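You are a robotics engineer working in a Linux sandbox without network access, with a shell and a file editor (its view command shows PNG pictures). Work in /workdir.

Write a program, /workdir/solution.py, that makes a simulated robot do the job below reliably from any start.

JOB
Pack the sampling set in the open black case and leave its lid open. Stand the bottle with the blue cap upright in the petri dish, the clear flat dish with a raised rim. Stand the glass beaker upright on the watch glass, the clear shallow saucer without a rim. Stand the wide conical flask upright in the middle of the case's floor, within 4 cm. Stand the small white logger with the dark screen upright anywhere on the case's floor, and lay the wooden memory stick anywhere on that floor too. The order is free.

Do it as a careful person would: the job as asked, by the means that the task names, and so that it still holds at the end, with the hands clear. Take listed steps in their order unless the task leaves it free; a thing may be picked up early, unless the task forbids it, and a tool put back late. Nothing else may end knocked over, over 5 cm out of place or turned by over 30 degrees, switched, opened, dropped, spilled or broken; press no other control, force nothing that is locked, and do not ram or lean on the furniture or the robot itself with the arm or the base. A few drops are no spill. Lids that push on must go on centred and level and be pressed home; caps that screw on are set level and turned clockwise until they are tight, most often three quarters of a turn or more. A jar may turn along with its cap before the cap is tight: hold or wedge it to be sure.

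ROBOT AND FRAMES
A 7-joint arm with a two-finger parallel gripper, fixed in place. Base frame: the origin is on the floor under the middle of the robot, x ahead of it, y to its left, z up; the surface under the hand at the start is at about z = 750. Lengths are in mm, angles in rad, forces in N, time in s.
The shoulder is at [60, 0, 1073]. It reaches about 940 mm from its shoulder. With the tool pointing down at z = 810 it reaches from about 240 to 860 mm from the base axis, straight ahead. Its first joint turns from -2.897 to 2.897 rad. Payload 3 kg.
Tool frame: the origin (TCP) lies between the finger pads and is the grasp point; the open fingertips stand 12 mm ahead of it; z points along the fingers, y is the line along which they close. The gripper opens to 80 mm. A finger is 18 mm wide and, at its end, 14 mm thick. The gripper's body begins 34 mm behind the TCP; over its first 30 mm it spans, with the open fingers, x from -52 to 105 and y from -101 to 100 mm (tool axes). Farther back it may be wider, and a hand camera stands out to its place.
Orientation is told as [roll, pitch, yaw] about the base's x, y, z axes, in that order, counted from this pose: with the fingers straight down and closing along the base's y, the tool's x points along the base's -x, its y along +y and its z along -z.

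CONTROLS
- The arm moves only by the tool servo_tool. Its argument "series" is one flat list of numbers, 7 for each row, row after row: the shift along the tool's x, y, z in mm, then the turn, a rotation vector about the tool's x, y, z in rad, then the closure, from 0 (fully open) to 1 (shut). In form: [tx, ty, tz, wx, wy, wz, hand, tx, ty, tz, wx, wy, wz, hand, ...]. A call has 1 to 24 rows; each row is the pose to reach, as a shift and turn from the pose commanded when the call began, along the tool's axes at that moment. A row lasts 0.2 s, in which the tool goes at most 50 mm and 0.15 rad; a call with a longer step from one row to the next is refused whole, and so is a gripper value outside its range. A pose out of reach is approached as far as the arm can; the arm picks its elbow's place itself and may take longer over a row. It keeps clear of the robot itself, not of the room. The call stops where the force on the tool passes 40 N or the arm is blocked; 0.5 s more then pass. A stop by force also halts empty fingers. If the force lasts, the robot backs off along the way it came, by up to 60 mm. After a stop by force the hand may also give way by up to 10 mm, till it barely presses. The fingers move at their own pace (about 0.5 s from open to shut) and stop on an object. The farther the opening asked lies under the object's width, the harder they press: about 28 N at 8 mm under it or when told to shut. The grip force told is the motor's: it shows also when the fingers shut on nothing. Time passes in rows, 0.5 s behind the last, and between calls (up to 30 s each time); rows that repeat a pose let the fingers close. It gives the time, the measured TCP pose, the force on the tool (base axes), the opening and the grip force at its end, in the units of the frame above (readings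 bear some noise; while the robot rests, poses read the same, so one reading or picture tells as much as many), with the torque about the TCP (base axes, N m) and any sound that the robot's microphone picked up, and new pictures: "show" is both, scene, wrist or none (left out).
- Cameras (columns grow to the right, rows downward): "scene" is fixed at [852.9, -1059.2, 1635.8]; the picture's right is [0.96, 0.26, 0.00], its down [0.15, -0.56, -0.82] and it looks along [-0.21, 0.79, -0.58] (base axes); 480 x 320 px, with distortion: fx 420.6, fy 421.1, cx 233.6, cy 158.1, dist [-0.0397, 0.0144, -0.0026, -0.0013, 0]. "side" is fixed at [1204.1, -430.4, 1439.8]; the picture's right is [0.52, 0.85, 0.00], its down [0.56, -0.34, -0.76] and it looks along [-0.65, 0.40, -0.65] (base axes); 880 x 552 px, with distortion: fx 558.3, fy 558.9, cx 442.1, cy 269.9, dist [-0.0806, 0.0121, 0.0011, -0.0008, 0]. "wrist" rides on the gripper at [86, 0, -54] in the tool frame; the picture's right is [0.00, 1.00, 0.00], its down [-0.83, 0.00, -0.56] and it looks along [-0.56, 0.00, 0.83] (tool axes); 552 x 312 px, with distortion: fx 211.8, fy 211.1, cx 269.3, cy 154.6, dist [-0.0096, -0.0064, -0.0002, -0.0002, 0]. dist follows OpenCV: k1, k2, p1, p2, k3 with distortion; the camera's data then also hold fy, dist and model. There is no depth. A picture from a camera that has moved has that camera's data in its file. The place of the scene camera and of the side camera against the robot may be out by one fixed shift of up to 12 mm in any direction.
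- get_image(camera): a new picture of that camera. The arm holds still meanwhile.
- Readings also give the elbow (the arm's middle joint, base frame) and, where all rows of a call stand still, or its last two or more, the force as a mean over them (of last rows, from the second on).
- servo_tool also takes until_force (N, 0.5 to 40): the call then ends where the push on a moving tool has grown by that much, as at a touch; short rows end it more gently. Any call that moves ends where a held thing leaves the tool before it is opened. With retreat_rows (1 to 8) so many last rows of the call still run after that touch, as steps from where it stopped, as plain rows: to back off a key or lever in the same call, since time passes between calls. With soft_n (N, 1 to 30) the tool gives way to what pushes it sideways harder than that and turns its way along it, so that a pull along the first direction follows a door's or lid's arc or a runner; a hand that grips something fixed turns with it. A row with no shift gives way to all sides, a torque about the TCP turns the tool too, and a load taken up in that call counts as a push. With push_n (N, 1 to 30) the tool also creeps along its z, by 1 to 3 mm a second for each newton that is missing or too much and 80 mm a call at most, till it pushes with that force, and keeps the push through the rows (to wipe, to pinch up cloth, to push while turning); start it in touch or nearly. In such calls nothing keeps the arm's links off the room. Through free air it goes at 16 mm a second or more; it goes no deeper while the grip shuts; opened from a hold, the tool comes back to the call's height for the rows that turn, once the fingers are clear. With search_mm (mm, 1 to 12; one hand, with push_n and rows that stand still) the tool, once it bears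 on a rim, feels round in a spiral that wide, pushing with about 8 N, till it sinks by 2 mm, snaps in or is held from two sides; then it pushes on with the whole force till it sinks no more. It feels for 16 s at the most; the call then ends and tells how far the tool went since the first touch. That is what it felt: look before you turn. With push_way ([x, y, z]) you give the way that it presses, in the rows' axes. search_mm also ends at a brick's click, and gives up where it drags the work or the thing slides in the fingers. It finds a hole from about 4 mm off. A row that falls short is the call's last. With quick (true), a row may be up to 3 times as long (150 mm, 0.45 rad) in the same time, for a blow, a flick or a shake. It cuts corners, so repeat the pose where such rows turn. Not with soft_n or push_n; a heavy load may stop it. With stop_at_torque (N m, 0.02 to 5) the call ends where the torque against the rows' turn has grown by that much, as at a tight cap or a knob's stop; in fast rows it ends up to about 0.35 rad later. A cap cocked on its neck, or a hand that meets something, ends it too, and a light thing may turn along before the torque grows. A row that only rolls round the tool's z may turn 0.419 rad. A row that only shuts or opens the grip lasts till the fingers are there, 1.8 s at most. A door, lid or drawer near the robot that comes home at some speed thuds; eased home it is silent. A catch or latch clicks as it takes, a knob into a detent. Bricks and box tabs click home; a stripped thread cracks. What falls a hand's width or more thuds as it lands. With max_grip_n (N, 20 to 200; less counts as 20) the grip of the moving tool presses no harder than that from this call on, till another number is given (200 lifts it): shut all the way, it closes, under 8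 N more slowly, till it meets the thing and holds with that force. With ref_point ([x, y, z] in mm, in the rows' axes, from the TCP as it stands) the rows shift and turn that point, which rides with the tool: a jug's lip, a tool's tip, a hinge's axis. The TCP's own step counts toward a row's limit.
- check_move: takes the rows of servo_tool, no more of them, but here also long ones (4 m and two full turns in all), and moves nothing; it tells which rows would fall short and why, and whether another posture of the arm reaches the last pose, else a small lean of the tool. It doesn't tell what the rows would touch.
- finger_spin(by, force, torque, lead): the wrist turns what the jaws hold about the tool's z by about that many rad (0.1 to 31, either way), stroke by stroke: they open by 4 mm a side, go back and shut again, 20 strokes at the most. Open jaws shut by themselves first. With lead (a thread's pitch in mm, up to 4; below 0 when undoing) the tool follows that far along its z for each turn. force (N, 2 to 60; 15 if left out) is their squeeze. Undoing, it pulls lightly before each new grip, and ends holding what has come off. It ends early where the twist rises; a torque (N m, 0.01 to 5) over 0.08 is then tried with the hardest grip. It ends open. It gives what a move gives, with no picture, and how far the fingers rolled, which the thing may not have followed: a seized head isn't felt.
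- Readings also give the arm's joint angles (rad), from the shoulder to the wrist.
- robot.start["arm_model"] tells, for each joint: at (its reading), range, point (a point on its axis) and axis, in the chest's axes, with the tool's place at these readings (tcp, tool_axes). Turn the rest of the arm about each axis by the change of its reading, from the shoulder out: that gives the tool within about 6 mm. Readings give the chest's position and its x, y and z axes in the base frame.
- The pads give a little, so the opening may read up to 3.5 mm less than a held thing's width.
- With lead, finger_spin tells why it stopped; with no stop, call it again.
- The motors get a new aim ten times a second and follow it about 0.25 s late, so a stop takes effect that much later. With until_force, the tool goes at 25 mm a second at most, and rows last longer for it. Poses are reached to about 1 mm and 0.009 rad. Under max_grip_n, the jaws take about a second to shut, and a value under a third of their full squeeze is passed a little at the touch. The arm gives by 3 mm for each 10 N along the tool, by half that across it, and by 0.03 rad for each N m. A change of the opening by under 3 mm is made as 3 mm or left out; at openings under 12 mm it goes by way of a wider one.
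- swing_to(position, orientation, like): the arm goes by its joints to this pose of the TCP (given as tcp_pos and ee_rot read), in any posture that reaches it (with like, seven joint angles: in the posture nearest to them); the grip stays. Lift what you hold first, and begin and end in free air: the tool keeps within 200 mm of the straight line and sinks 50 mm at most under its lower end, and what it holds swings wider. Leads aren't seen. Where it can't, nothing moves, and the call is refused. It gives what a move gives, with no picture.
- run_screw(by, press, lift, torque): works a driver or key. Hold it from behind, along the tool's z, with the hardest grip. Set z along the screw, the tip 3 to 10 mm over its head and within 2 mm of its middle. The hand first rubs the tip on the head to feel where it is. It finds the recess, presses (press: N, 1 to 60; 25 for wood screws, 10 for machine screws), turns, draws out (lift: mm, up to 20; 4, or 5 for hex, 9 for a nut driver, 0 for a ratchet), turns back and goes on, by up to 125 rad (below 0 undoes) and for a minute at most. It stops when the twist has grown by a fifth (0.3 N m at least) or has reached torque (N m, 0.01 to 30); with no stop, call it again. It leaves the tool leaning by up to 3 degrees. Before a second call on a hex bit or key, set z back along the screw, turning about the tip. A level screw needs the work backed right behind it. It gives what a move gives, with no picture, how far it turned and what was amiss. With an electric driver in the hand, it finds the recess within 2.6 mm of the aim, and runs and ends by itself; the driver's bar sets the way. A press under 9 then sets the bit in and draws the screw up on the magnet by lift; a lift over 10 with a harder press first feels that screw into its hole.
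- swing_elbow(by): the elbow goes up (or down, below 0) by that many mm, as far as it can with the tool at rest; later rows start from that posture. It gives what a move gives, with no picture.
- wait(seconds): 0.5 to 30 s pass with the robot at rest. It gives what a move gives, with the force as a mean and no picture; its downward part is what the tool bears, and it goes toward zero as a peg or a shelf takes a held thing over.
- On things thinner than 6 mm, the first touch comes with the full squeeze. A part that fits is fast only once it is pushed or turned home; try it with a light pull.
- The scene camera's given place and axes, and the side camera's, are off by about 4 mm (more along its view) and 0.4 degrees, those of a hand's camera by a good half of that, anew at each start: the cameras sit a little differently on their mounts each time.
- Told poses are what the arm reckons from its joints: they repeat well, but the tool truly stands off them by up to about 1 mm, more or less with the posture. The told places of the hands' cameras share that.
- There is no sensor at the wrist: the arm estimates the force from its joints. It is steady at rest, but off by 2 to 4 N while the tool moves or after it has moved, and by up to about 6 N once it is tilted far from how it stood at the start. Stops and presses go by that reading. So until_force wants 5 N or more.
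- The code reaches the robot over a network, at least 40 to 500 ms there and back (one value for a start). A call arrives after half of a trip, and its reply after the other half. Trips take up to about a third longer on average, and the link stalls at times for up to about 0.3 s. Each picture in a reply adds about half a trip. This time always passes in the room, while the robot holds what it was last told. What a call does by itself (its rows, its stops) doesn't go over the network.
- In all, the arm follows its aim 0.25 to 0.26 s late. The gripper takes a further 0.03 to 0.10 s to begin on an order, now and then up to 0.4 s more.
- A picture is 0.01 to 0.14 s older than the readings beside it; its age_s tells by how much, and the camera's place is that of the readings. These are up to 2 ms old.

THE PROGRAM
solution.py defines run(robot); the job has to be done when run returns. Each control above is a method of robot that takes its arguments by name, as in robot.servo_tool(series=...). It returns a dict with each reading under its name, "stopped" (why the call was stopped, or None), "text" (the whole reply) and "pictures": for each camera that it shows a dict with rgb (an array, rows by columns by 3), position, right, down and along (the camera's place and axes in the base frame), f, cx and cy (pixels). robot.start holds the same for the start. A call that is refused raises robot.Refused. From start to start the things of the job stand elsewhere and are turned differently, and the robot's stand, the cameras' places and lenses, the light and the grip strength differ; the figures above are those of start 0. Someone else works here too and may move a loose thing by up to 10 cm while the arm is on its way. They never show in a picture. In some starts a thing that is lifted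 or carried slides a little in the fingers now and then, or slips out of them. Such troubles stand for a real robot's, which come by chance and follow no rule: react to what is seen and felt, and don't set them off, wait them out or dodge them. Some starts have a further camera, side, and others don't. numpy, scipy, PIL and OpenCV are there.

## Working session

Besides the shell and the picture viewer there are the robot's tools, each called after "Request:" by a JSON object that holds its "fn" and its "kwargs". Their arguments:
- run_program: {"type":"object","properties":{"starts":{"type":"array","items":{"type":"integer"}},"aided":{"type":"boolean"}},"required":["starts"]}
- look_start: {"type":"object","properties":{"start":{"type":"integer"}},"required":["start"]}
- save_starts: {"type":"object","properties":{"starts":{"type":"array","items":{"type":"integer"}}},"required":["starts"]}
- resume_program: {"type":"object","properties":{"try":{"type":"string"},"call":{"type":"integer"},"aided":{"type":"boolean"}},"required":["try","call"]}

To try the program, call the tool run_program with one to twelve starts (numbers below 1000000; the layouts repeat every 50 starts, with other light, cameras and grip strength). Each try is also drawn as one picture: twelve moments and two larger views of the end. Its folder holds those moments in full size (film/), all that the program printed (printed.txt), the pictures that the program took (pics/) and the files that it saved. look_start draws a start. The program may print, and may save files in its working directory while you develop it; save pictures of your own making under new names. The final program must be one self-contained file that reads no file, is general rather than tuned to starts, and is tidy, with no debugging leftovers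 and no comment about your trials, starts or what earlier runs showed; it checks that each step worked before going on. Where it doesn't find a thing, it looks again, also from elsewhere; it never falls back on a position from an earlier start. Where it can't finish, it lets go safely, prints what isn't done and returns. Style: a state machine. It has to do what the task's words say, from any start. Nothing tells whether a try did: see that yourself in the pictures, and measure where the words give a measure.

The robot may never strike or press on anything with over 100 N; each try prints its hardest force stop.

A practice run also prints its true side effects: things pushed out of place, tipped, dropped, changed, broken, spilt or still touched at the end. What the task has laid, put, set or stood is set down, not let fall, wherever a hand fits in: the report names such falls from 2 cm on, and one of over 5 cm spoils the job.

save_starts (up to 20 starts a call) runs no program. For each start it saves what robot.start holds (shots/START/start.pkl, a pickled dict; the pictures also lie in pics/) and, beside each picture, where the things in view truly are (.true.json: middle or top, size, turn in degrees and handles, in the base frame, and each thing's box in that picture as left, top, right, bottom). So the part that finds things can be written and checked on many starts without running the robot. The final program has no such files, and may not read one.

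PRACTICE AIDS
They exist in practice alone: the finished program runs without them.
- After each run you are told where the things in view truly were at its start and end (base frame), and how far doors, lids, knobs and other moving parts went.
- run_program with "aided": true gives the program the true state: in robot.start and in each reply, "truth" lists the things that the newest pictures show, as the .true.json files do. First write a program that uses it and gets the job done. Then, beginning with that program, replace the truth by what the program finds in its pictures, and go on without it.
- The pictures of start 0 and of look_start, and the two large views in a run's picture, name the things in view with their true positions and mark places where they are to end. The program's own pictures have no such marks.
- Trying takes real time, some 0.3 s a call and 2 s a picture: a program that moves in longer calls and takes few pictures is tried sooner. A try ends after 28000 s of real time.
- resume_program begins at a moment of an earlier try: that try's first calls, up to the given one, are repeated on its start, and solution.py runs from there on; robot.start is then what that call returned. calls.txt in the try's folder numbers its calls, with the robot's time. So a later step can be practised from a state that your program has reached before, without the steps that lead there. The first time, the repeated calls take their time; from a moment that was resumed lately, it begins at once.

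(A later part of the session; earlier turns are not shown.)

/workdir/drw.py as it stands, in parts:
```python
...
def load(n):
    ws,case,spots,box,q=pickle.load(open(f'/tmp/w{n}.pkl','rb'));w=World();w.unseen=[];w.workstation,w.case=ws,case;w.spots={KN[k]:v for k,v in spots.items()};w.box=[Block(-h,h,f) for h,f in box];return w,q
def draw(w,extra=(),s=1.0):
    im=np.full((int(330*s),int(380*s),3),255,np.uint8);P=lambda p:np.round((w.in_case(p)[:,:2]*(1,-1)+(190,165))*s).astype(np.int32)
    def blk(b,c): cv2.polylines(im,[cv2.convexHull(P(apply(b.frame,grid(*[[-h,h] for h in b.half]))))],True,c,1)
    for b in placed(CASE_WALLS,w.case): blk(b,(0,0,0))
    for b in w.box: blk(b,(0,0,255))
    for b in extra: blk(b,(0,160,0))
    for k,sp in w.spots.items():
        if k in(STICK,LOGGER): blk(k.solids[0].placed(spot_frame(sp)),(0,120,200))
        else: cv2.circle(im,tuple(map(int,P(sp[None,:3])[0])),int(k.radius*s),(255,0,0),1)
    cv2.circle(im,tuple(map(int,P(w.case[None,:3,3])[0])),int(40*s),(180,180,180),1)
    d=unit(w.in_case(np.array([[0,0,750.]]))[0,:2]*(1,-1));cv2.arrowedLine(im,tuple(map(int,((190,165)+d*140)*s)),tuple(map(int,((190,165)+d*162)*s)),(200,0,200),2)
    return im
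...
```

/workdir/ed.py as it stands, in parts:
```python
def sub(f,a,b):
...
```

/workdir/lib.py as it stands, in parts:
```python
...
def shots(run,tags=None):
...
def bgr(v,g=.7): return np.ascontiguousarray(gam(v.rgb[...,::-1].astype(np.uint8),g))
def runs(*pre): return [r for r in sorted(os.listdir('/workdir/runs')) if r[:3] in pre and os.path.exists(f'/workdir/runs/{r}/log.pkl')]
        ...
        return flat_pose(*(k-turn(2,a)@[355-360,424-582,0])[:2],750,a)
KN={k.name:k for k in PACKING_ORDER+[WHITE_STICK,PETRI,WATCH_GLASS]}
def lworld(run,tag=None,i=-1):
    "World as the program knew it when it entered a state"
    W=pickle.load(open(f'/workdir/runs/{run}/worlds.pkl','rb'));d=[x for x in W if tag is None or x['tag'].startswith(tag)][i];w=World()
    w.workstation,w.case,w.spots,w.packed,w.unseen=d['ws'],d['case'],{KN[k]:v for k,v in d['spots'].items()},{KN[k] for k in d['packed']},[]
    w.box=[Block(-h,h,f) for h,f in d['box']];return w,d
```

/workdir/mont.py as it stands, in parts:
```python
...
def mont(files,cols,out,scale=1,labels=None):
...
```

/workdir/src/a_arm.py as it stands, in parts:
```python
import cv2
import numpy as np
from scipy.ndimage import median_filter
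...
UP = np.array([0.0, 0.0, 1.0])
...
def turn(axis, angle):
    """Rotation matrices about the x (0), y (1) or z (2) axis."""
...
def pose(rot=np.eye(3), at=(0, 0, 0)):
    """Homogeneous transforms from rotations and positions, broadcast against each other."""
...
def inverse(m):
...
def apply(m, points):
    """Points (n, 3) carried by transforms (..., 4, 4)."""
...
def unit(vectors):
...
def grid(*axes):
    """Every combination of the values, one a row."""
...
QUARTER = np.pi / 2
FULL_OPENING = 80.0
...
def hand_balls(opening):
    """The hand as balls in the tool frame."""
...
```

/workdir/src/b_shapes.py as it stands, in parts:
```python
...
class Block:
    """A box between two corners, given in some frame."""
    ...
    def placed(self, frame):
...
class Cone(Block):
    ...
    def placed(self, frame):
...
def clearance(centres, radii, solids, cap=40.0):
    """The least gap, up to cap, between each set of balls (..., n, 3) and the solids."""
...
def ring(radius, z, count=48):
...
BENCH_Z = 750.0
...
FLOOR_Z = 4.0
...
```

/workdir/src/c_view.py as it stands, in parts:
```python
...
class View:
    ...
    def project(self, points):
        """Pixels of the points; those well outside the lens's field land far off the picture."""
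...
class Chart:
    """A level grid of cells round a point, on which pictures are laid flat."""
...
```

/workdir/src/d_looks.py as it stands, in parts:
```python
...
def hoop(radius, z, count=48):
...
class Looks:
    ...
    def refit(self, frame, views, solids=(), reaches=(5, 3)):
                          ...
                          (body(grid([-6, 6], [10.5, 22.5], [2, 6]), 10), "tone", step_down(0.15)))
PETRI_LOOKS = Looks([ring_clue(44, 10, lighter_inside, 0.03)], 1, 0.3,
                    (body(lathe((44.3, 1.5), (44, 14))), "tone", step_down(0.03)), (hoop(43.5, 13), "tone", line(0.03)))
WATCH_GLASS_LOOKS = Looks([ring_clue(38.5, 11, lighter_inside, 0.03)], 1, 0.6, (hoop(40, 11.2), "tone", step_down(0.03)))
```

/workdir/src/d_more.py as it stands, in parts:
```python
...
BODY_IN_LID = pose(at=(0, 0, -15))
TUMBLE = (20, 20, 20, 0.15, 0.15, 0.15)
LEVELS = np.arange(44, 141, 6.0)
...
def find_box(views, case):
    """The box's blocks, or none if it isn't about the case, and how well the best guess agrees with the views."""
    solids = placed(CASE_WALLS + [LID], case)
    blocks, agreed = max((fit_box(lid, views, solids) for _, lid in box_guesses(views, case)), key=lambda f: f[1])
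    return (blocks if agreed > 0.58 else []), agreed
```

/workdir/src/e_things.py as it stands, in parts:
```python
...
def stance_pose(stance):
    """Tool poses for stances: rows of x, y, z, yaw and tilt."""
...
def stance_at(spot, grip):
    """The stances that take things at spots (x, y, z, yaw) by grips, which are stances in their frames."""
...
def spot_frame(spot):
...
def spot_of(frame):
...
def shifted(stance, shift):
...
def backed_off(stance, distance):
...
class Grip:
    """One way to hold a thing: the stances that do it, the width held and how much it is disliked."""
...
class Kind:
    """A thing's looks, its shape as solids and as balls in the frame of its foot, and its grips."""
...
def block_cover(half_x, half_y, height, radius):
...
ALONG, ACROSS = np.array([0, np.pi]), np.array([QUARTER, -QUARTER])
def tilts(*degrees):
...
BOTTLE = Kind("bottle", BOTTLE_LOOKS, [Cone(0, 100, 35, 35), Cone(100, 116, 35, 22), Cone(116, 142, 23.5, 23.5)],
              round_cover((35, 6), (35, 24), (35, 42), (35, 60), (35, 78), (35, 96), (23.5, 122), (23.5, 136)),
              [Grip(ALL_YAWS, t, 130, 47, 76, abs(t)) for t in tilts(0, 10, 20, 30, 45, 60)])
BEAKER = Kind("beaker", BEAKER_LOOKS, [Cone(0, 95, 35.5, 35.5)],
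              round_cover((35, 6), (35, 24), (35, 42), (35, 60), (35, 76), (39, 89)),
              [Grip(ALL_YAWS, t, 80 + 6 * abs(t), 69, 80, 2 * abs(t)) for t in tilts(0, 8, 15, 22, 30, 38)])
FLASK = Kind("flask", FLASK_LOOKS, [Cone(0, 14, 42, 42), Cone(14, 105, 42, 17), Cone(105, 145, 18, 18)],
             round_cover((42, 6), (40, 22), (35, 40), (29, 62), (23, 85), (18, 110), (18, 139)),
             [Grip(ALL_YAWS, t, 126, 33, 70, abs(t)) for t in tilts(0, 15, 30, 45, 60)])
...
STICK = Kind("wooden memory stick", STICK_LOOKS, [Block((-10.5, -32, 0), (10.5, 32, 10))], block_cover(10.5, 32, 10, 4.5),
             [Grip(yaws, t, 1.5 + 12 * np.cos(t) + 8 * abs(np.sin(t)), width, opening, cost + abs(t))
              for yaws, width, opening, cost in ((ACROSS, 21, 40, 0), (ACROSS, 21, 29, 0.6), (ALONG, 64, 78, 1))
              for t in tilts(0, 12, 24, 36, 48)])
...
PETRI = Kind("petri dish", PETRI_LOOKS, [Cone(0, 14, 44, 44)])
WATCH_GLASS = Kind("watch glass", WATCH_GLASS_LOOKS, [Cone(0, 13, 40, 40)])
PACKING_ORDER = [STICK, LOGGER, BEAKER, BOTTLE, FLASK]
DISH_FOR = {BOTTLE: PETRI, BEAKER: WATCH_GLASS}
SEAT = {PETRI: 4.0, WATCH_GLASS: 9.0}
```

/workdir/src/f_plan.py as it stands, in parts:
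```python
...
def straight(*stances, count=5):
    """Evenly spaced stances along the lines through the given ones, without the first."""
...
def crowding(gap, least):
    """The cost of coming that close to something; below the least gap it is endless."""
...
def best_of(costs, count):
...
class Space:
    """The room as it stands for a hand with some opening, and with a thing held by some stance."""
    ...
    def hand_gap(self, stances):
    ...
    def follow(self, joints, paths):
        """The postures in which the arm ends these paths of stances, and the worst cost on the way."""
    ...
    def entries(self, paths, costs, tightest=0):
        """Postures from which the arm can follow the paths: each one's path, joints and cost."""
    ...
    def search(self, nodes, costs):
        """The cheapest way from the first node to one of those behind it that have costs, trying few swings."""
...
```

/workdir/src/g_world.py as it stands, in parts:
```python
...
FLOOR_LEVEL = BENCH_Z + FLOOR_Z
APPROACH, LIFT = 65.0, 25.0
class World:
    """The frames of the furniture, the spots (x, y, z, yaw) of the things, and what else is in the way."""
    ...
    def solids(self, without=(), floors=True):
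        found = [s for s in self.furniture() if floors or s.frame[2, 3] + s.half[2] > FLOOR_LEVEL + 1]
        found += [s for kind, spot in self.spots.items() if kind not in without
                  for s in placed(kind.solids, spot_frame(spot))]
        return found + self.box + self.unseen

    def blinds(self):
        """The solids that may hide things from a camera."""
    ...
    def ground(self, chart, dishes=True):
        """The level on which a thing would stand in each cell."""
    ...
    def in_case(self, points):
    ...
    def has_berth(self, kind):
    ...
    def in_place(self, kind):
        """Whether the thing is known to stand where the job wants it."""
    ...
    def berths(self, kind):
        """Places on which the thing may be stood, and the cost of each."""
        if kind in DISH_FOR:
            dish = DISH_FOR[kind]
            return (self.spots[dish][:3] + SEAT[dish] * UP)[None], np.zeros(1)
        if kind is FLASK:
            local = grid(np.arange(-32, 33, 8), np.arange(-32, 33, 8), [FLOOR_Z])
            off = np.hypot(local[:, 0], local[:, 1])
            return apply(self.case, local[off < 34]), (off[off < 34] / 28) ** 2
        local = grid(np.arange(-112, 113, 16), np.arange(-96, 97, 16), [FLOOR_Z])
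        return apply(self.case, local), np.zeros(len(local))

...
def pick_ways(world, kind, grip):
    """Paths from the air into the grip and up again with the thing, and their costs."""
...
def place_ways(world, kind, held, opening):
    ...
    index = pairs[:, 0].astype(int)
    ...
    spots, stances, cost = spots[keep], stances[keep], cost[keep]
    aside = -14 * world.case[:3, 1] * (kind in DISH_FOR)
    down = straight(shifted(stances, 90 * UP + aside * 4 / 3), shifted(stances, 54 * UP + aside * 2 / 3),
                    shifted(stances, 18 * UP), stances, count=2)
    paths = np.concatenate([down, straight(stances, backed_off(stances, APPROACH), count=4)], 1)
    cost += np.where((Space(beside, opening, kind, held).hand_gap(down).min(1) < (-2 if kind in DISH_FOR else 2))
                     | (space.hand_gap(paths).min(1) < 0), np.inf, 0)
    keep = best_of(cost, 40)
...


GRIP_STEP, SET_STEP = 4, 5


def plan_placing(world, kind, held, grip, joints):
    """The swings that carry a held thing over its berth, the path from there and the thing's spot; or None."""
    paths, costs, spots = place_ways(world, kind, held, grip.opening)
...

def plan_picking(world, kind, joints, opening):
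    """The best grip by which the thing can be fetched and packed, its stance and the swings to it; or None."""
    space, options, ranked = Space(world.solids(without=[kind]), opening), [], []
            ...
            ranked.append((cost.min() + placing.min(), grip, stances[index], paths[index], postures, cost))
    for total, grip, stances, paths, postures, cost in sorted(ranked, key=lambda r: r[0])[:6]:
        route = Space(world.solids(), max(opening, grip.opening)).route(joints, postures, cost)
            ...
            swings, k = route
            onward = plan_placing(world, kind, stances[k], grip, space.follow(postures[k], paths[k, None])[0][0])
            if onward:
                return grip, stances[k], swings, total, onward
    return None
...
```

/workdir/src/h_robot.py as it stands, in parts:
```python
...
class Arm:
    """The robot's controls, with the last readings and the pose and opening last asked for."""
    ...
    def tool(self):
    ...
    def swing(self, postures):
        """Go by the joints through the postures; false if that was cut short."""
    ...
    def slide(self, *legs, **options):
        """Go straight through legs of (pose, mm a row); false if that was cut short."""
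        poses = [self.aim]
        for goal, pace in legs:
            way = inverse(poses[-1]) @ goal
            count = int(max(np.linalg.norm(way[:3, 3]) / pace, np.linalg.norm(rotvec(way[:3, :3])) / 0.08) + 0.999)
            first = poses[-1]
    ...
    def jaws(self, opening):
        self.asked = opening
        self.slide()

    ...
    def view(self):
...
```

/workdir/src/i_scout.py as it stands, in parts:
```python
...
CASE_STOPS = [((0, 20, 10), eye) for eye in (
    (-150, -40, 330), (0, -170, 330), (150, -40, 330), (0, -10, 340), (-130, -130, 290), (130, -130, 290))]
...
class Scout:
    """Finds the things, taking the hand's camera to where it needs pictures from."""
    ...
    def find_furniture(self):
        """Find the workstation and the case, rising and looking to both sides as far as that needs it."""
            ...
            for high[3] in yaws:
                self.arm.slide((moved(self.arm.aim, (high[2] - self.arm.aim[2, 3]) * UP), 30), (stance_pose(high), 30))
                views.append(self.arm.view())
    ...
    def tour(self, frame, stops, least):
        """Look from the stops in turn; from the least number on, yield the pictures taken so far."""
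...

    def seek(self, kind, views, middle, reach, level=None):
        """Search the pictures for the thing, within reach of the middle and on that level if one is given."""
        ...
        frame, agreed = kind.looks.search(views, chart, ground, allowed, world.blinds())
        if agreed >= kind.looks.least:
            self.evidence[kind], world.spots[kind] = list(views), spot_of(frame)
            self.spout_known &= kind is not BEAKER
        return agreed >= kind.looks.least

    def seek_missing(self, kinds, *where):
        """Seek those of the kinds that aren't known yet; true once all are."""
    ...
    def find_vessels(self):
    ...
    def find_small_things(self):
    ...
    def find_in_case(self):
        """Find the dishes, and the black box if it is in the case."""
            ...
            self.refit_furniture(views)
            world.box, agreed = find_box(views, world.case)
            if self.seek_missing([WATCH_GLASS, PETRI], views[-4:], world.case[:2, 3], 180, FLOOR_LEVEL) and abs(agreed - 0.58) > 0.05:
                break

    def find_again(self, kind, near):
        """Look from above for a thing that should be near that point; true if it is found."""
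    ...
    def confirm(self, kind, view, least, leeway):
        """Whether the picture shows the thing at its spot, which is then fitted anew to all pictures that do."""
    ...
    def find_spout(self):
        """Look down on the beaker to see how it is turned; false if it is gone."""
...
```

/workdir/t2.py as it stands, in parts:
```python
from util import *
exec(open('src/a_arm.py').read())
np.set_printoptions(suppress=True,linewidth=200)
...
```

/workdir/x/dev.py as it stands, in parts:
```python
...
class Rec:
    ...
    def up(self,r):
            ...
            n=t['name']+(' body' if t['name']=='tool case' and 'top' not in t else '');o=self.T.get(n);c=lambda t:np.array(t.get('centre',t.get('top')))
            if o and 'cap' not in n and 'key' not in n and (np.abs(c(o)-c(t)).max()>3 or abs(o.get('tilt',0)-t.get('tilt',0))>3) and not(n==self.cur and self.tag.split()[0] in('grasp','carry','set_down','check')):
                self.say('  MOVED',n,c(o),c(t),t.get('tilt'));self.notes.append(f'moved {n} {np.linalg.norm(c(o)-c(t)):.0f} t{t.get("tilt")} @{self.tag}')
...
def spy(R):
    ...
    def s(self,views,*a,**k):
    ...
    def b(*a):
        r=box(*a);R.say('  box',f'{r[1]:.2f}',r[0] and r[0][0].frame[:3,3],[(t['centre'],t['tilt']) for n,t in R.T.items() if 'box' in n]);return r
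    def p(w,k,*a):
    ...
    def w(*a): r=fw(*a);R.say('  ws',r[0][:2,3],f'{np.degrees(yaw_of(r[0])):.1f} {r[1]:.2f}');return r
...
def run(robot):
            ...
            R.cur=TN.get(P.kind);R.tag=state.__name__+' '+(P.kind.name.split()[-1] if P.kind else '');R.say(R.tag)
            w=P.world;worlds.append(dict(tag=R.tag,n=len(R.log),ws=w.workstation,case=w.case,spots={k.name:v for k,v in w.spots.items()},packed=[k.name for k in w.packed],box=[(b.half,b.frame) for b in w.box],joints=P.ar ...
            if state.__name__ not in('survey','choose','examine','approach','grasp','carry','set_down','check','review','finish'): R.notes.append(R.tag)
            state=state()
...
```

View /workdir/v/a.png

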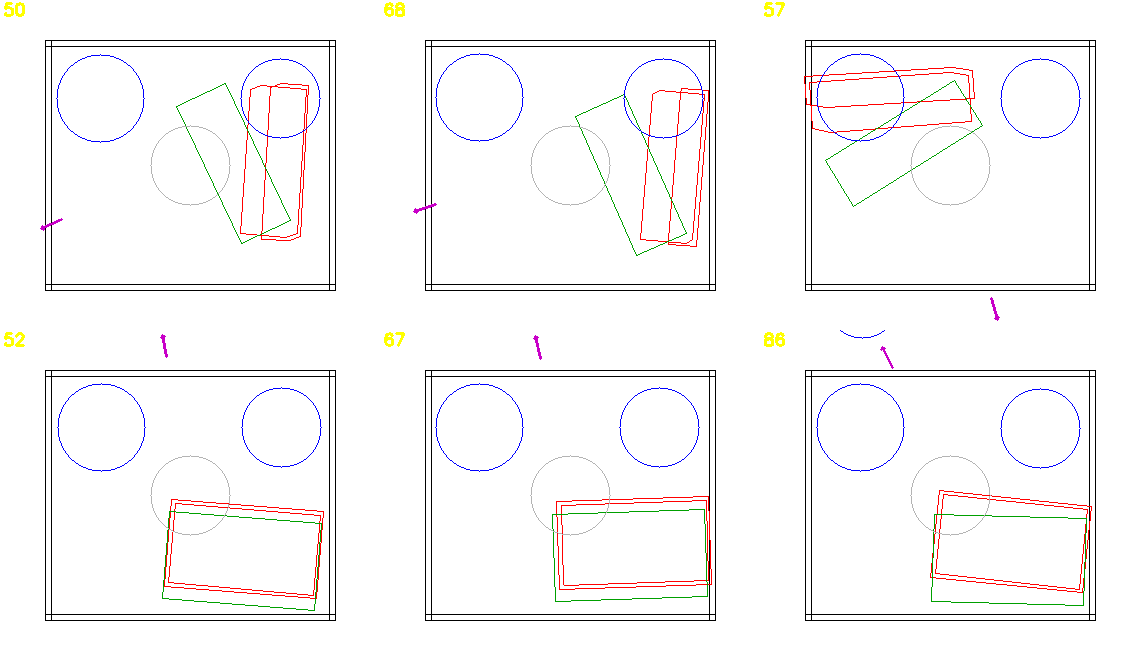

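```bash
cd /workdir
cat > t19.py <<'E'
from drw import *
ims=[];lab=[]
for run in runs('007'):
    n=run[-2:];w,q=load(n);T=dict(w.spots);S=shots(run,['case']);V=[s['view'] for s in S];sc=Scout(None,w);o=n
    for k in SEAT: del w.spots[k]
    for k in (WATCH_GLASS,PETRI):
        ch=Chart(w.case[:2,3],180,1.5);g=w.ground(ch,False);al=g==754
        if k is PETRI: al&=np.linalg.norm(ch.xy-T[WATCH_GLASS][:2],axis=-1)>78
        f,a=k.looks.search(V,ch,g,al,w.blinds());f2,a2=k.looks.refit(spot_frame(T[k]),V,w.blinds());o+=f' {k.name} {a:.2f} {(f[:2,3]-T[k][:2]).round()} at truth {a2:.2f} {(f2[:2,3]-T[k][:2]).round()} t{S[-1]["all"][k.name]["tilt"]}|'
    print(o)
    if n in('50','68','57'):
        for v in V:
            k=PETRI if n=='57' else WATCH_GLASS;c=v.project(T[k][None,:3])[0].astype(int);ims.append(cv2.getRectSubPix(bgr(v,.5),(130,100),tuple(map(float,c))));lab.append(n)
mont(ims,3,'v/a.png',2.4,lab)
E
python t19.py
```

```text
50 watch glass 0.62 [-1. -1.] at truth 0.60 [-1. -1.] t9| petri dish 0.60 [-0. -1.] at truth 0.60 [-0. -1.] t0|
52 watch glass 0.91 [-1. -1.] at truth 0.91 [-1. -1.] t0| petri dish 0.62 [-0. -2.] at truth 0.63 [-0. -2.] t0|
55 watch glass 0.91 [ 1. -0.] at truth 0.90 [ 1. -0.] t0| petri dish 0.58 [ 2. -0.] at truth 0.58 [ 2. -0.] t0|
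57 watch glass 0.89 [ 1. -0.] at truth 0.89 [ 0. -0.] t0| petri dish 0.60 [-1.  0.] at truth 0.62 [-1.  1.] t0|
67 watch glass 0.90 [ 0. -1.] at truth 0.91 [ 0. -1.] t0| petri dish 0.58 [ 1. -2.] at truth 0.57 [ 1. -2.] t0|
68 watch glass 0.52 [ 0. -1.] at truth 0.50 [ 0. -0.] t11| petri dish 0.57 [-1. -1.] at truth 0.57 [-1. -1.] t0|
75 watch glass 0.91 [-1. -1.] at truth 0.91 [-1. -1.] t0| petri dish 0.57 [ 2. -1.] at truth 0.57 [ 2. -1.] t0|
79 watch glass 0.88 [0. 1.] at truth 0.87 [0. 1.] t0| petri dish 0.63 [ 1. -0.] at truth 0.62 [ 1. -0.] t0|
85 watch glass 0.92 [-0. -1.] at truth 0.92 [-0. -1.] t0| petri dish 0.52 [3. 1.] at truth 0.50 [1. 1.] t0|
86 watch glass 0.84 [ 1. -1.] at truth 0.84 [ 1. -1.] t0| petri dish 0.52 [ 1. -3.] at truth 0.50 [ 0. -3.] t0|
```

View /workdir/v/a.png

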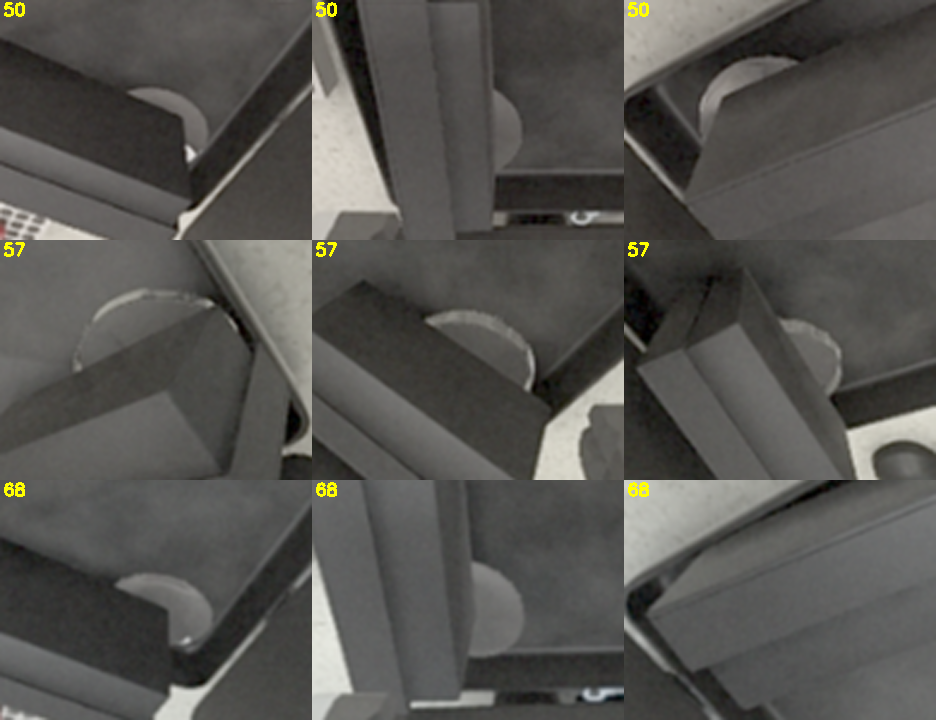

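```bash
cd /workdir && python - <<'E'
from ed import sub
sub('src/d_looks.py','1, 0.6, (hoop(40','1, 0.4, (hoop(40')
sub('src/d_looks.py','lighter_inside, 0.03)], 1, 0.3,\n','lighter_inside, 0.03)], 1, 0.35,\n')
sub('src/e_things.py','''
PACKING_ORDER''','''BOX = Kind("black box", None, [Block((-76, -27, 0), (76, 27, 87))], block_cover(76, 27, 87, 9),
           [Grip(ALONG, t, 70, 53, 80, abs(t)) for t in tilts(0, 15, 30)])

PACKING_ORDER''')
f='src/g_world.py'
sub(f,'''        found += [s for kind, spot in self.spots.items() if kind not in without
                  for s in placed(kind.solids, spot_frame(spot))]
        return found + self.box + self.unseen
''','''        for kind, spot in self.spots.items():
            if kind not in without:
                found += self.box if kind is BOX else placed(kind.solids, spot_frame(spot))
        return found + self.unseen
''')
sub(f,'''            local = grid(np.arange(-32, 33, 8), np.arange(-32, 33, 8), [FLOOR_Z])
            off = np.hypot(local[:, 0], local[:, 1])
            return apply(self.case, local[off < 34]), (off[off < 34] / 28) ** 2
''','''            local = np.vstack([ring(off, FLOOR_Z, off // 2 + 1) for off in (0, 8, 16, 23, 29, 34)])
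            return apply(self.case, local), (local[:, :2] ** 2).sum(1) / 800
''')
sub(f,'''    aside = -14 * world.case[:3, 1] * (kind in DISH_FOR)
''','''    aside = np.zeros((len(spots), 3))
    if kind in DISH_FOR:
        aside = np.vstack([aside - 14 * world.case[:3, 1], aside])
        spots, stances, cost = np.vstack([spots, spots]), np.vstack([stances, stances]), np.append(cost, cost + 2)
''')
sub(f,'''    cost += np.where((Space(beside, opening, kind, held).hand_gap(down).min(1) < (-2 if kind in DISH_FOR else 2))
                     | (space.hand_gap(paths).min(1) < 0), np.inf, 0)''','''    gap = Space(beside, opening, kind, held).hand_gap(down)
    least = np.minimum(2, np.maximum(gap[:, -1] - 2, -3)) if kind in DISH_FOR else 2
    cost += np.where((gap.min(1) < least) | (space.hand_gap(paths).min(1) < 0), np.inf, 0)''')
sub(f,'''def plan_picking(world, kind, joints, opening):
    """The best grip by which the thing can be fetched and packed, its stance and the swings to it; or None."""''','''def plan_picking(world, kind, joints, opening):
    """The move that fetches the thing by the best grip by which it can then be packed; or None."""''')
sub(f,'''            onward = plan_placing(world, kind, stances[k], grip, space.follow(postures[k], paths[k, None])[0][0])
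            if onward:
                return grip, stances[k], swings, total, onward''','''            if plan_placing(world, kind, stances[k], grip, space.follow(postures[k], paths[k, None])[0][0]):
                return Move(grip, stances[k], swings, None)''')
sub(f,'for total, grip, stances, paths, postures, cost in','for _, grip, stances, paths, postures, cost in')
sub(f,'''GRIP_STEP, SET_STEP = 4, 5
''','''GRIP_STEP, SET_STEP = 4, 5

# A grip, its stance in the thing's frame, the swings that lead to it, and the stances of a short shift if it is one.
Move = namedtuple("Move", "grip held swings shift")
''')
sub('src/a_arm.py','import cv2\n','from collections import Counter, namedtuple\nfrom copy import copy\n\nimport cv2\n')
f='src/i_scout.py'
sub(f,'def seek(self, kind, views, middle, reach, level=None):','def seek(self, kind, views, middle, reach, level=None, least=None):')
sub(f,'''        if agreed >= kind.looks.least:
            self.evidence[kind], world.spots[kind] = list(views), spot_of(frame)
            self.spout_known &= kind is not BEAKER
        return agreed >= kind.looks.least
''','''        if agreed < (least or kind.looks.least):
            return False
        self.evidence[kind], world.spots[kind] = list(views), spot_of(frame)
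        self.spout_known &= kind is not BEAKER
        return True
''')
sub(f,'''            world.box, agreed = find_box(views, world.case)
            if self.seek_missing([WATCH_GLASS, PETRI], views[-4:], world.case[:2, 3], 180, FLOOR_LEVEL) and abs(agreed - 0.58) > 0.05:
                break
''','''            for kind in (BOX, PETRI, WATCH_GLASS):
                world.spots.pop(kind, None)
            world.box, agreed = find_box(views, world.case)
            if world.box:
                world.spots[BOX] = Footprint(world.box).spot
            where = views[-4:], world.case[:2, 3], 180, FLOOR_LEVEL
            self.seek(WATCH_GLASS, *where, least=0.7)
            if self.seek_missing([PETRI, WATCH_GLASS], *where) and abs(agreed - BOX_LEAST) > 0.05:
                break
''')
sub('src/d_more.py','agreed > 0.58','agreed > BOX_LEAST');sub('src/d_more.py','TUMBLE =','BOX_LEAST = 0.58\nTUMBLE =')
E
cat > src/g_zroom.py <<'E'


# ---------------------------------------------------------------- making room

MOST_SHIFT, MOST_TURN = 45.0, np.radians(26)


def plan_shift(world, kind, tracks, costs, joints, opening, pitch=0.0):
    """The move that takes a thing a short way along one of the tracks of spots, and levels its pitch; or None."""
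    options, beside = [], world.solids(without=[kind, *SEAT], floors=False)
    for grip in kind.grips:
        picks, cost = pick_ways(world, kind, grip)
        i, j = grid(best_of(cost, 10), np.arange(len(tracks))).astype(int).T
        stances = stance_at(tracks[j], grip.stances[i, None])
        stances[..., 4] -= pitch * np.cos(grip.stances[i, 3:4])
        paths = np.concatenate([picks[i], straight(picks[i, -1], *np.swapaxes(stances, 0, 1), count=3),
                                straight(stances[:, -1], backed_off(stances[:, -1], APPROACH), count=2)], 1)
        gap = Space(beside, grip.width, kind, grip.stances[0]).hand_gap(paths[:, GRIP_STEP:-2])
        space = Space(world.solids(without=[kind]), grip.opening)
        blocked = (gap.min(1) < np.minimum(3, gap[:, 0] - 3)) | (space.hand_gap(paths).min(1) < 1)
        cost = np.where(blocked, np.inf, cost[i] + costs[j])
        keep = best_of(cost, 30)
        index, postures, cost = space.entries(paths[keep], cost[keep], GRIP_STEP)
        if len(cost):
            options.append((cost.min(), grip, grip.stances[i[keep[index]]], stances[keep[index]], postures, cost))
    for _, grip, helds, stances, postures, cost in sorted(options, key=lambda o: o[0])[:4]:
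        route = Space(world.solids(), max(opening, grip.opening)).route(joints, postures, cost)
        if route:
            return Move(grip, helds[route[1]], route[0], stances[route[1]])
    return None


def plan_freeing(world, kind, joints, opening):
    """The move that stands a hemmed-in vessel a little aside on the bench, from where it can be packed; or None."""
    spots = shifted(world.spots[kind], np.vstack([ring(way, 0, 16) for way in (50, 80, 110, 140)]))
    x, y, z = apply(inverse(world.workstation), spots[:, :3]).T
    gap = clearance(spots[:, None, :3] + kind.cover[:, :3], kind.cover[:, 3], world.solids([kind], floors=False), 90.0)
    cost = np.where((np.abs(x - 130) < 165) & (np.abs(y + 540) < 270) & (z < 1) & (gap > 25), 60 / gap.clip(1), np.inf)
    for spot in spots[best_of(cost, 10)]:
        tracks = np.array([[shifted(spot, LIFT * UP), spot]])
        move, after = plan_shift(world, kind, tracks, np.zeros(1), joints, opening), copy(world)
        after.spots = {**world.spots, kind: spot}
        if move and plan_picking(after, kind, joints, opening):
            return move
    return None


class Footprint:
    """The black box seen from above: its spot, its pitch and its half sides."""

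    def __init__(self, blocks):
        middle = blocks[0].frame @ pose(at=(0, 0, -12))
        self.on_side, self.pitch = abs(middle[2, 2]) < 0.5, -np.arcsin(middle[2, 0])
        self.half = np.array([76, 27 if self.on_side else 43.5])
        self.spot = shifted(spot_of(middle), -(43.5 if self.on_side else 26) * UP)

    def offsets(self, points, spots):
        """For the box at each of the spots, the level ways from it to the points."""
        local = apply(inverse(spot_frame(spots)), points) * (1, 1, 0)
        local[..., :2] -= local[..., :2].clip(-self.half, self.half)
        return local @ np.swapaxes(turn(2, spots[..., 3]), -1, -2)

    def gaps(self, points, spots):
        return np.linalg.norm(self.offsets(points, spots), axis=-1)


def flask_berths(world):
    """The flask's berths that keep clear of the dishes."""
    points = world.berths(FLASK)[0]
    return points[np.all([np.linalg.norm(points - world.spots[dish][:3], axis=1) > FLASK.radius + dish.radius + 3
                          for dish in SEAT], 0)]


def box_in_the_way(world):
    """Whether the box covers a dish or leaves no room for the flask."""
    if not all(kind in world.spots for kind in (BOX, *SEAT)):
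        return False
    box = Footprint(world.box)
    dishes = box.gaps([world.spots[dish][:3] for dish in SEAT], box.spot)
    return dishes.min() < 33 or box.gaps(flask_berths(world), box.spot).max() < FLASK.radius + 3.5


def plan_box_shift(world, joints, opening):
    """The move that clears the dishes and the middle of a box on its side, yet keeps it about in its place; or None."""
    box, steps = Footprint(world.box), np.arange(-MOST_SHIFT, MOST_SHIFT + 1, 2)
    changes = grid(steps, steps, [FLOOR_LEVEL - box.spot[2]], np.linspace(-MOST_TURN, MOST_TURN, 13))
    spots, across = box.spot + changes, turn(2, box.spot[3])[:, 1] * box.half[1]
    swung = turn(2, changes[:, 3]) @ across - across
    way = np.maximum(*(np.linalg.norm(changes[:, :3] + side * swung, axis=1) for side in (1, -1)))
    corners = apply(inverse(world.case) @ spot_frame(spots), grid(*[(-h, h) for h in box.half], [0]))
    dishes = world.in_case([world.spots[dish][:3] for dish in SEAT])
    radii = np.array([dish.radius for dish in SEAT])
    cornered = np.column_stack([np.sign(dishes[:, 0]) * np.minimum(np.abs(dishes[:, 0]) + 8, 138 - radii),
                                np.minimum(dishes[:, 1] + 8, 71), dishes[:, 2]])
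    spare = np.minimum((box.gaps(apply(world.case, cornered), spots) - radii).min(1) + 2,
                       box.gaps(flask_berths(world), spots).max(1) - FLASK.radius - 3)
    fits = (np.abs(corners[..., :2]) < (136, 116)).all((1, 2)) & (way < MOST_SHIFT) & (spare > 0)
    cost = np.where(fits, way / 100 - np.minimum(spare, 10) / 4, np.inf)
    keep = best_of(cost, 4)
    offsets = box.offsets(apply(world.case, cornered), spots[keep])
    away = -12 * unit(offsets[np.arange(len(keep)), np.linalg.norm(offsets, axis=-1).argmin(1)])
    tracks = np.stack([shifted(spots[keep], shift) for shift in (away + LIFT * UP, away + 4 * UP, 4 * UP, 0 * UP)], 1)
    return plan_shift(world, BOX, tracks, cost[keep], joints, opening, box.pitch) if len(keep) else None


def plan_box_push(world, joints):
    """The swings and the stances by which shut fingers push a flat box off the middle of the case; or None."""
    box, berths = Footprint(world.box), flask_berths(world)
    berth, frame = berths[np.argmax(box.gaps(berths, box.spot))], spot_frame(box.spot)
    local = apply(inverse(frame), [berth])[0, :2]
    face = np.argmax(np.abs(local) - box.half)
    out, touch = np.sign(local[face]) * frame[:3, face], local.clip(25 - box.half, box.half - 25)
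    touch[face] = np.sign(local[face]) * box.half[face]
    depth = min(FLASK.radius + 16 - box.gaps([berth], box.spot)[0], 30)
    stances = grid(*apply(frame, [(*touch, 0)])[0, :2, None], [FLOOR_LEVEL + 28], box.spot[3] + np.arange(4) * QUARTER, tilts(0, 12, 24))
    reach = (apply(stance_pose(stances), hand_balls(0)[:FINGER_BALLS, :3]) - stances[:, None, :3]) @ -out
    stances = shifted(stances, (reach + hand_balls(0)[:FINGER_BALLS, 3])[:, :8].max(1)[:, None] * out)
    before = shifted(stances, 14 * out)
    paths = np.stack([backed_off(before, APPROACH), backed_off(before, APPROACH / 2), before, shifted(stances, -depth * out)], 1)
    space = Space(world.solids(without=[BOX]), 0)
    gap = np.minimum(space.hand_gap(paths).min(1), Space(world.box, 0).hand_gap(paths[:, :3]).min(1))
    index, postures, cost = space.entries(paths, crowding(gap, 3) + 2 * np.abs(stances[:, 4]), 2)
    route = Space(world.solids(), 0).route(joints, postures, cost)
    return route and (route[0], paths[index[route[1]]])
E
python - <<'E'
from ed import sub
f='src/g_zroom.py'
sub(f,'''    reach = (apply(stance_pose(stances), hand_balls(0)[:FINGER_BALLS, :3]) - stances[:, None, :3]) @ -out
    stances = shifted(stances, (reach + hand_balls(0)[:FINGER_BALLS, 3])[:, :8].max(1)[:, None] * out)
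''','''    stances = shifted(stances, np.abs(out @ stance_pose(stances)[:, :3, :3]) @ (9, 14, 12) * out[:, None]).T
''')
sub(f,'''shifted(stances, np.abs(out @ stance_pose(stances)[:, :3, :3]) @ (9, 14, 12) * out[:, None]).T''','''shifted(stances, np.outer(np.abs(out @ stance_pose(stances)[:, :3, :3]) @ (9, 14, 12), out))''')
E
cat > src/j_job.py <<'E'


# ---------------------------------------------------------------- the job

MOST_SETBACKS = 6


class Packer:
    """The job as a state machine: each state is a method that returns the next one, or None at the end."""

    def __init__(self, robot):
        self.arm, self.world = Arm(robot), World()
        self.scout = Scout(self.arm, self.world)
        self.setbacks, self.unreviewed = Counter(), set()
        self.kind = self.move = self.path = self.berth = None

    def run(self):
        state = self.survey
        while state:
            state = state()

    def survey(self):
        """Find the furniture and the things to pack."""
        if not self.scout.find_furniture():
            return self.finish
        self.scout.find_vessels()
        self.scout.find_small_things()
        self.world.unseen = []
        return self.inspect_case

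    def inspect_case(self):
        """Find the dishes, and see whether the black box leaves room for the vessels."""
        self.arm.jaws(FULL_OPENING)
        self.scout.find_in_case()
        if not box_in_the_way(self.world) or self.setbacks[BOX] >= 2:
            return self.choose
        self.kind = BOX
        self.setbacks[BOX] += 1
        if not Footprint(self.world.box).on_side:
            return self.push_box
        self.move = plan_box_shift(self.world, self.arm.joints, self.arm.opening)
        return self.approach if self.move else self.choose

    def push_box(self):
        """Push the flat box a little off the middle with shut fingers."""
        arm, plan = self.arm, plan_box_push(self.world, self.arm.joints)
        if not plan:
            return self.choose
        swings, (above, _, before, pushed) = plan
        arm.jaws(0)
        if arm.swing(swings):
            if arm.slide((before, 6), until_force=8):
                arm.slide((pushed, 3), until_force=7)
            arm.slide((before, 10), (above, 12))
        return self.inspect_case

    def choose(self):
        """Take up the first thing that is still to be packed and can be."""
        world, hand = self.world, (self.arm.joints, self.arm.opening)
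        for self.kind in PACKING_ORDER:
            kind = self.kind
            if kind in world.packed or kind not in world.spots or not world.has_berth(kind) or self.setbacks[kind] > MOST_SETBACKS:
                continue
            if kind is BEAKER and not self.scout.spout_known:
                return self.examine
            self.move = plan_picking(world, kind, *hand) or plan_freeing(world, kind, *hand)
            if self.move:
                return self.approach
        return self.review

    def examine(self):
        """Find the beaker's spout, since the open fingers only fit beside it."""
        return self.choose if self.scout.find_spout() else self.relocate

    def approach(self):
        """Bring the open hand before the thing and see that it is still there."""
        arm, kind = self.arm, self.kind
        arm.jaws(max(arm.asked, self.move.grip.opening))
        if not arm.swing(self.move.swings):
            return self.relocate
        demands = (0.2, 5) if self.setbacks[kind] else (0.3, 4)
        return self.grasp if kind is BOX or self.scout.confirm(kind, arm.view(), *demands) else self.relocate

    def relocate(self):
        """Look for a thing that may not be where it was thought to be."""
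        world, kind = self.world, self.kind
        if kind is BOX:
            return self.inspect_case
        self.setbacks[kind] += 1
        if not self.scout.find_again(kind, world.spots[kind]):
            del world.spots[kind]
        elif world.in_place(kind):
            world.packed.add(kind)
        return self.choose

    def grasp(self):
        """Close the hand on the thing and lift it."""
        arm, stance = self.arm, stance_at(self.world.spots[self.kind], self.move.held)
        arm.jaws(self.move.grip.opening)
        arm.slide((backed_off(stance, 30), 12))
        arm.slide((stance, 5), until_force=7)
        if np.linalg.norm(arm.tool[:3, 3] - stance[:3]) < 3:
            arm.jaws(0)
            if self.holding() and arm.slide((shifted(stance, LIFT * UP), 8)) and self.holding():
                return self.carry if self.move.shift is None else self.shift
        self.let_go()
        return self.relocate

    def shift(self):
        """Take the thing a short way and stand it down again."""
        *track, low = self.move.shift
        self.arm.slide(*[(stance, 5) for stance in track], until_force=10)
        self.touch_down(low)
        self.world.spots[self.kind][:2] = (self.arm.aim @ inverse(stance_pose(self.move.held)))[:2, 3]
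        self.let_go()
        return self.relocate

    def carry(self):
        """Swing the thing over its berth."""
        for _ in range(4):
            plan = plan_placing(self.world, self.kind, self.move.held, self.move.grip, self.arm.joints)
            if not plan:
                break
            swings, self.path, self.berth = plan
            arrived = self.arm.swing(swings)
            if not self.holding():
                return self.recover
            if arrived:
                self.arm.view()
                return self.set_down
        return self.finish

    def set_down(self):
        """Lower the thing till it touches, and let go."""
        self.arm.slide(*[(stance, 12) for stance in self.path[1:4]])
        self.arm.view()
        self.touch_down(self.path[SET_STEP])
        self.let_go()
        self.world.spots[self.kind], self.scout.evidence[self.kind] = self.berth, []
        self.unreviewed = set(PACKING_ORDER)
        return self.check

    def check(self):
        """See that the thing stands where it should."""
        if self.scout.confirm(self.kind, self.arm.view(), 0.25, 6) and self.world.in_place(self.kind):
            self.world.packed.add(self.kind)
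            return self.choose
        return self.relocate

    def recover(self):
        """Look for a thing that has slipped out of the hand."""
        self.world.spots[self.kind] = np.array([*self.arm.tool[:2, 3], BENCH_Z, 0])
        self.arm.jaws(FULL_OPENING)
        return self.relocate

    def review(self):
        """Look the case over from above, and see to any packed thing that doesn't show in its place."""
        world, doubtful = self.world, self.unreviewed & self.world.packed
        self.arm.jaws(FULL_OPENING)
        for views in self.scout.tour(world.case, CASE_STOPS, 1) if doubtful else ():
            doubtful = {kind for kind in doubtful if not self.scout.confirm(kind, views[-1], 0.3, 4)}
            if not doubtful:
                break
        self.unreviewed = doubtful
        if not doubtful:
            return self.finish
        self.kind = self.unreviewed.pop()
        world.packed.remove(self.kind)
        return self.relocate

    def finish(self):
        left = [kind.name for kind in PACKING_ORDER if kind not in self.world.packed]
        print("Not done: " + ", ".join(left) if left else "All five things are packed.")

    def holding(self):
        return abs(self.arm.opening - self.move.grip.width) < 6

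    def touch_down(self, low):
        """Lower what is held till it meets its support, which should be at that stance."""
        above = shifted(low, min(5, self.arm.aim[2, 3] - low[2]) * UP)
        self.arm.slide((above, 3), (shifted(low, -8 * UP), 1), until_force=5)

    def let_go(self):
        self.arm.jaws(self.move.grip.opening)
        self.arm.slide((backed_off(self.arm.stance, APPROACH), 12))


def run(robot):
    Packer(robot).run()
E
python - <<'E'
from ed import sub
f='src/h_robot.py'
sub(f,'''legs of (pose, mm a row); false''','''legs of (stance or pose, mm a row); false''')
sub(f,'''            way = inverse(poses[-1]) @ goal
''','''            goal = stance_pose(goal) if goal.ndim == 1 else goal
            way = inverse(poses[-1]) @ goal
''')
sub(f,'''        self.asked = opening
        self.slide()''','''        if opening != self.asked:
            self.asked = opening
            self.slide()''')
sub('src/i_scout.py','(stance_pose(high), 30)','(high, 30)')
f='x/dev.py'
sub(f,"'cap' not in n and","'cap' not in n and 'vial' not in n and")
sub(f,"'survey','choose','examine'","'survey','inspect_case','choose','examine'")
sub(f,"held=P.held","held=P.move and P.move.held,path=P.path")
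sub(f,"""[(t['centre'],t['tilt']) for n""","""[(t['centre'],t['yaw'],t['tilt']) for n""")
sub('lib.py','WHITE_STICK,PETRI,WATCH_GLASS]}','WHITE_STICK,PETRI,WATCH_GLASS,BOX]}')
sub('lib.py',"for h,f in d['box']];return","for h,f in d['box']]\n    if w.box: w.spots[BOX]=Footprint(w.box).spot\n    return")
sub('drw.py',"for h,f in box];return w,q","for h,f in box];w.spots[BOX]=Footprint(w.box).spot;return w,q")
sub('drw.py',"        if k in(STICK","        if k is BOX: continue\n        if k in(STICK")
E
cat > t20.py <<'E'
from drw import *
for n in (50,68,57,52,67,86,55,75,79,85):
    w,q=load(n);b=Footprint(w.box);t0=time.time();o=f'{n} way {box_in_the_way(w)} side {b.on_side} pitch {np.degrees(b.pitch):.0f}'
    if box_in_the_way(w):
        if b.on_side:
            m=plan_box_shift(w,q,80);o+=f' {m and (np.degrees(m.held[3:]),(m.shift[-1]-stance_at(b.spot,m.held))*(1,1,1,57,57))}'
        else:
            m=plan_box_push(w,q);o+=f' {m and (w.in_case(m[1][2:,:3]).ravel(),np.degrees(m[1][0,3:]))}'
    print(o,f'{time.time()-t0:.0f}s')
w,d=lworld('009_start101','choose',-2);t0=time.time();m=plan_freeing(w,BOTTLE,d['joints'],80);print(m and m.shift,time.time()-t0)
E
python t20.py
```

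```text
50 way True side True pitch -3 (array([0., 0.]), array([-27.  ,  21.  ,  -4.36,  25.87,   3.19])) 1s
68 way True side True pitch -3 None 0s
57 way True side True pitch -13 None 0s
52 way True side False pitch -0 None 0s
67 way True side False pitch -0 None 0s
86 way True side False pitch -0 None 0s
55 way False side True pitch -0 0s
75 way False side True pitch -14 0s
79 way False side True pitch -16 0s
85 way False side True pitch -0 0s
[[356.09 -12.28 905.     6.02  -0.52]
 [356.09 -12.28 880.     6.02  -0.52]] 7.150460958480835
```

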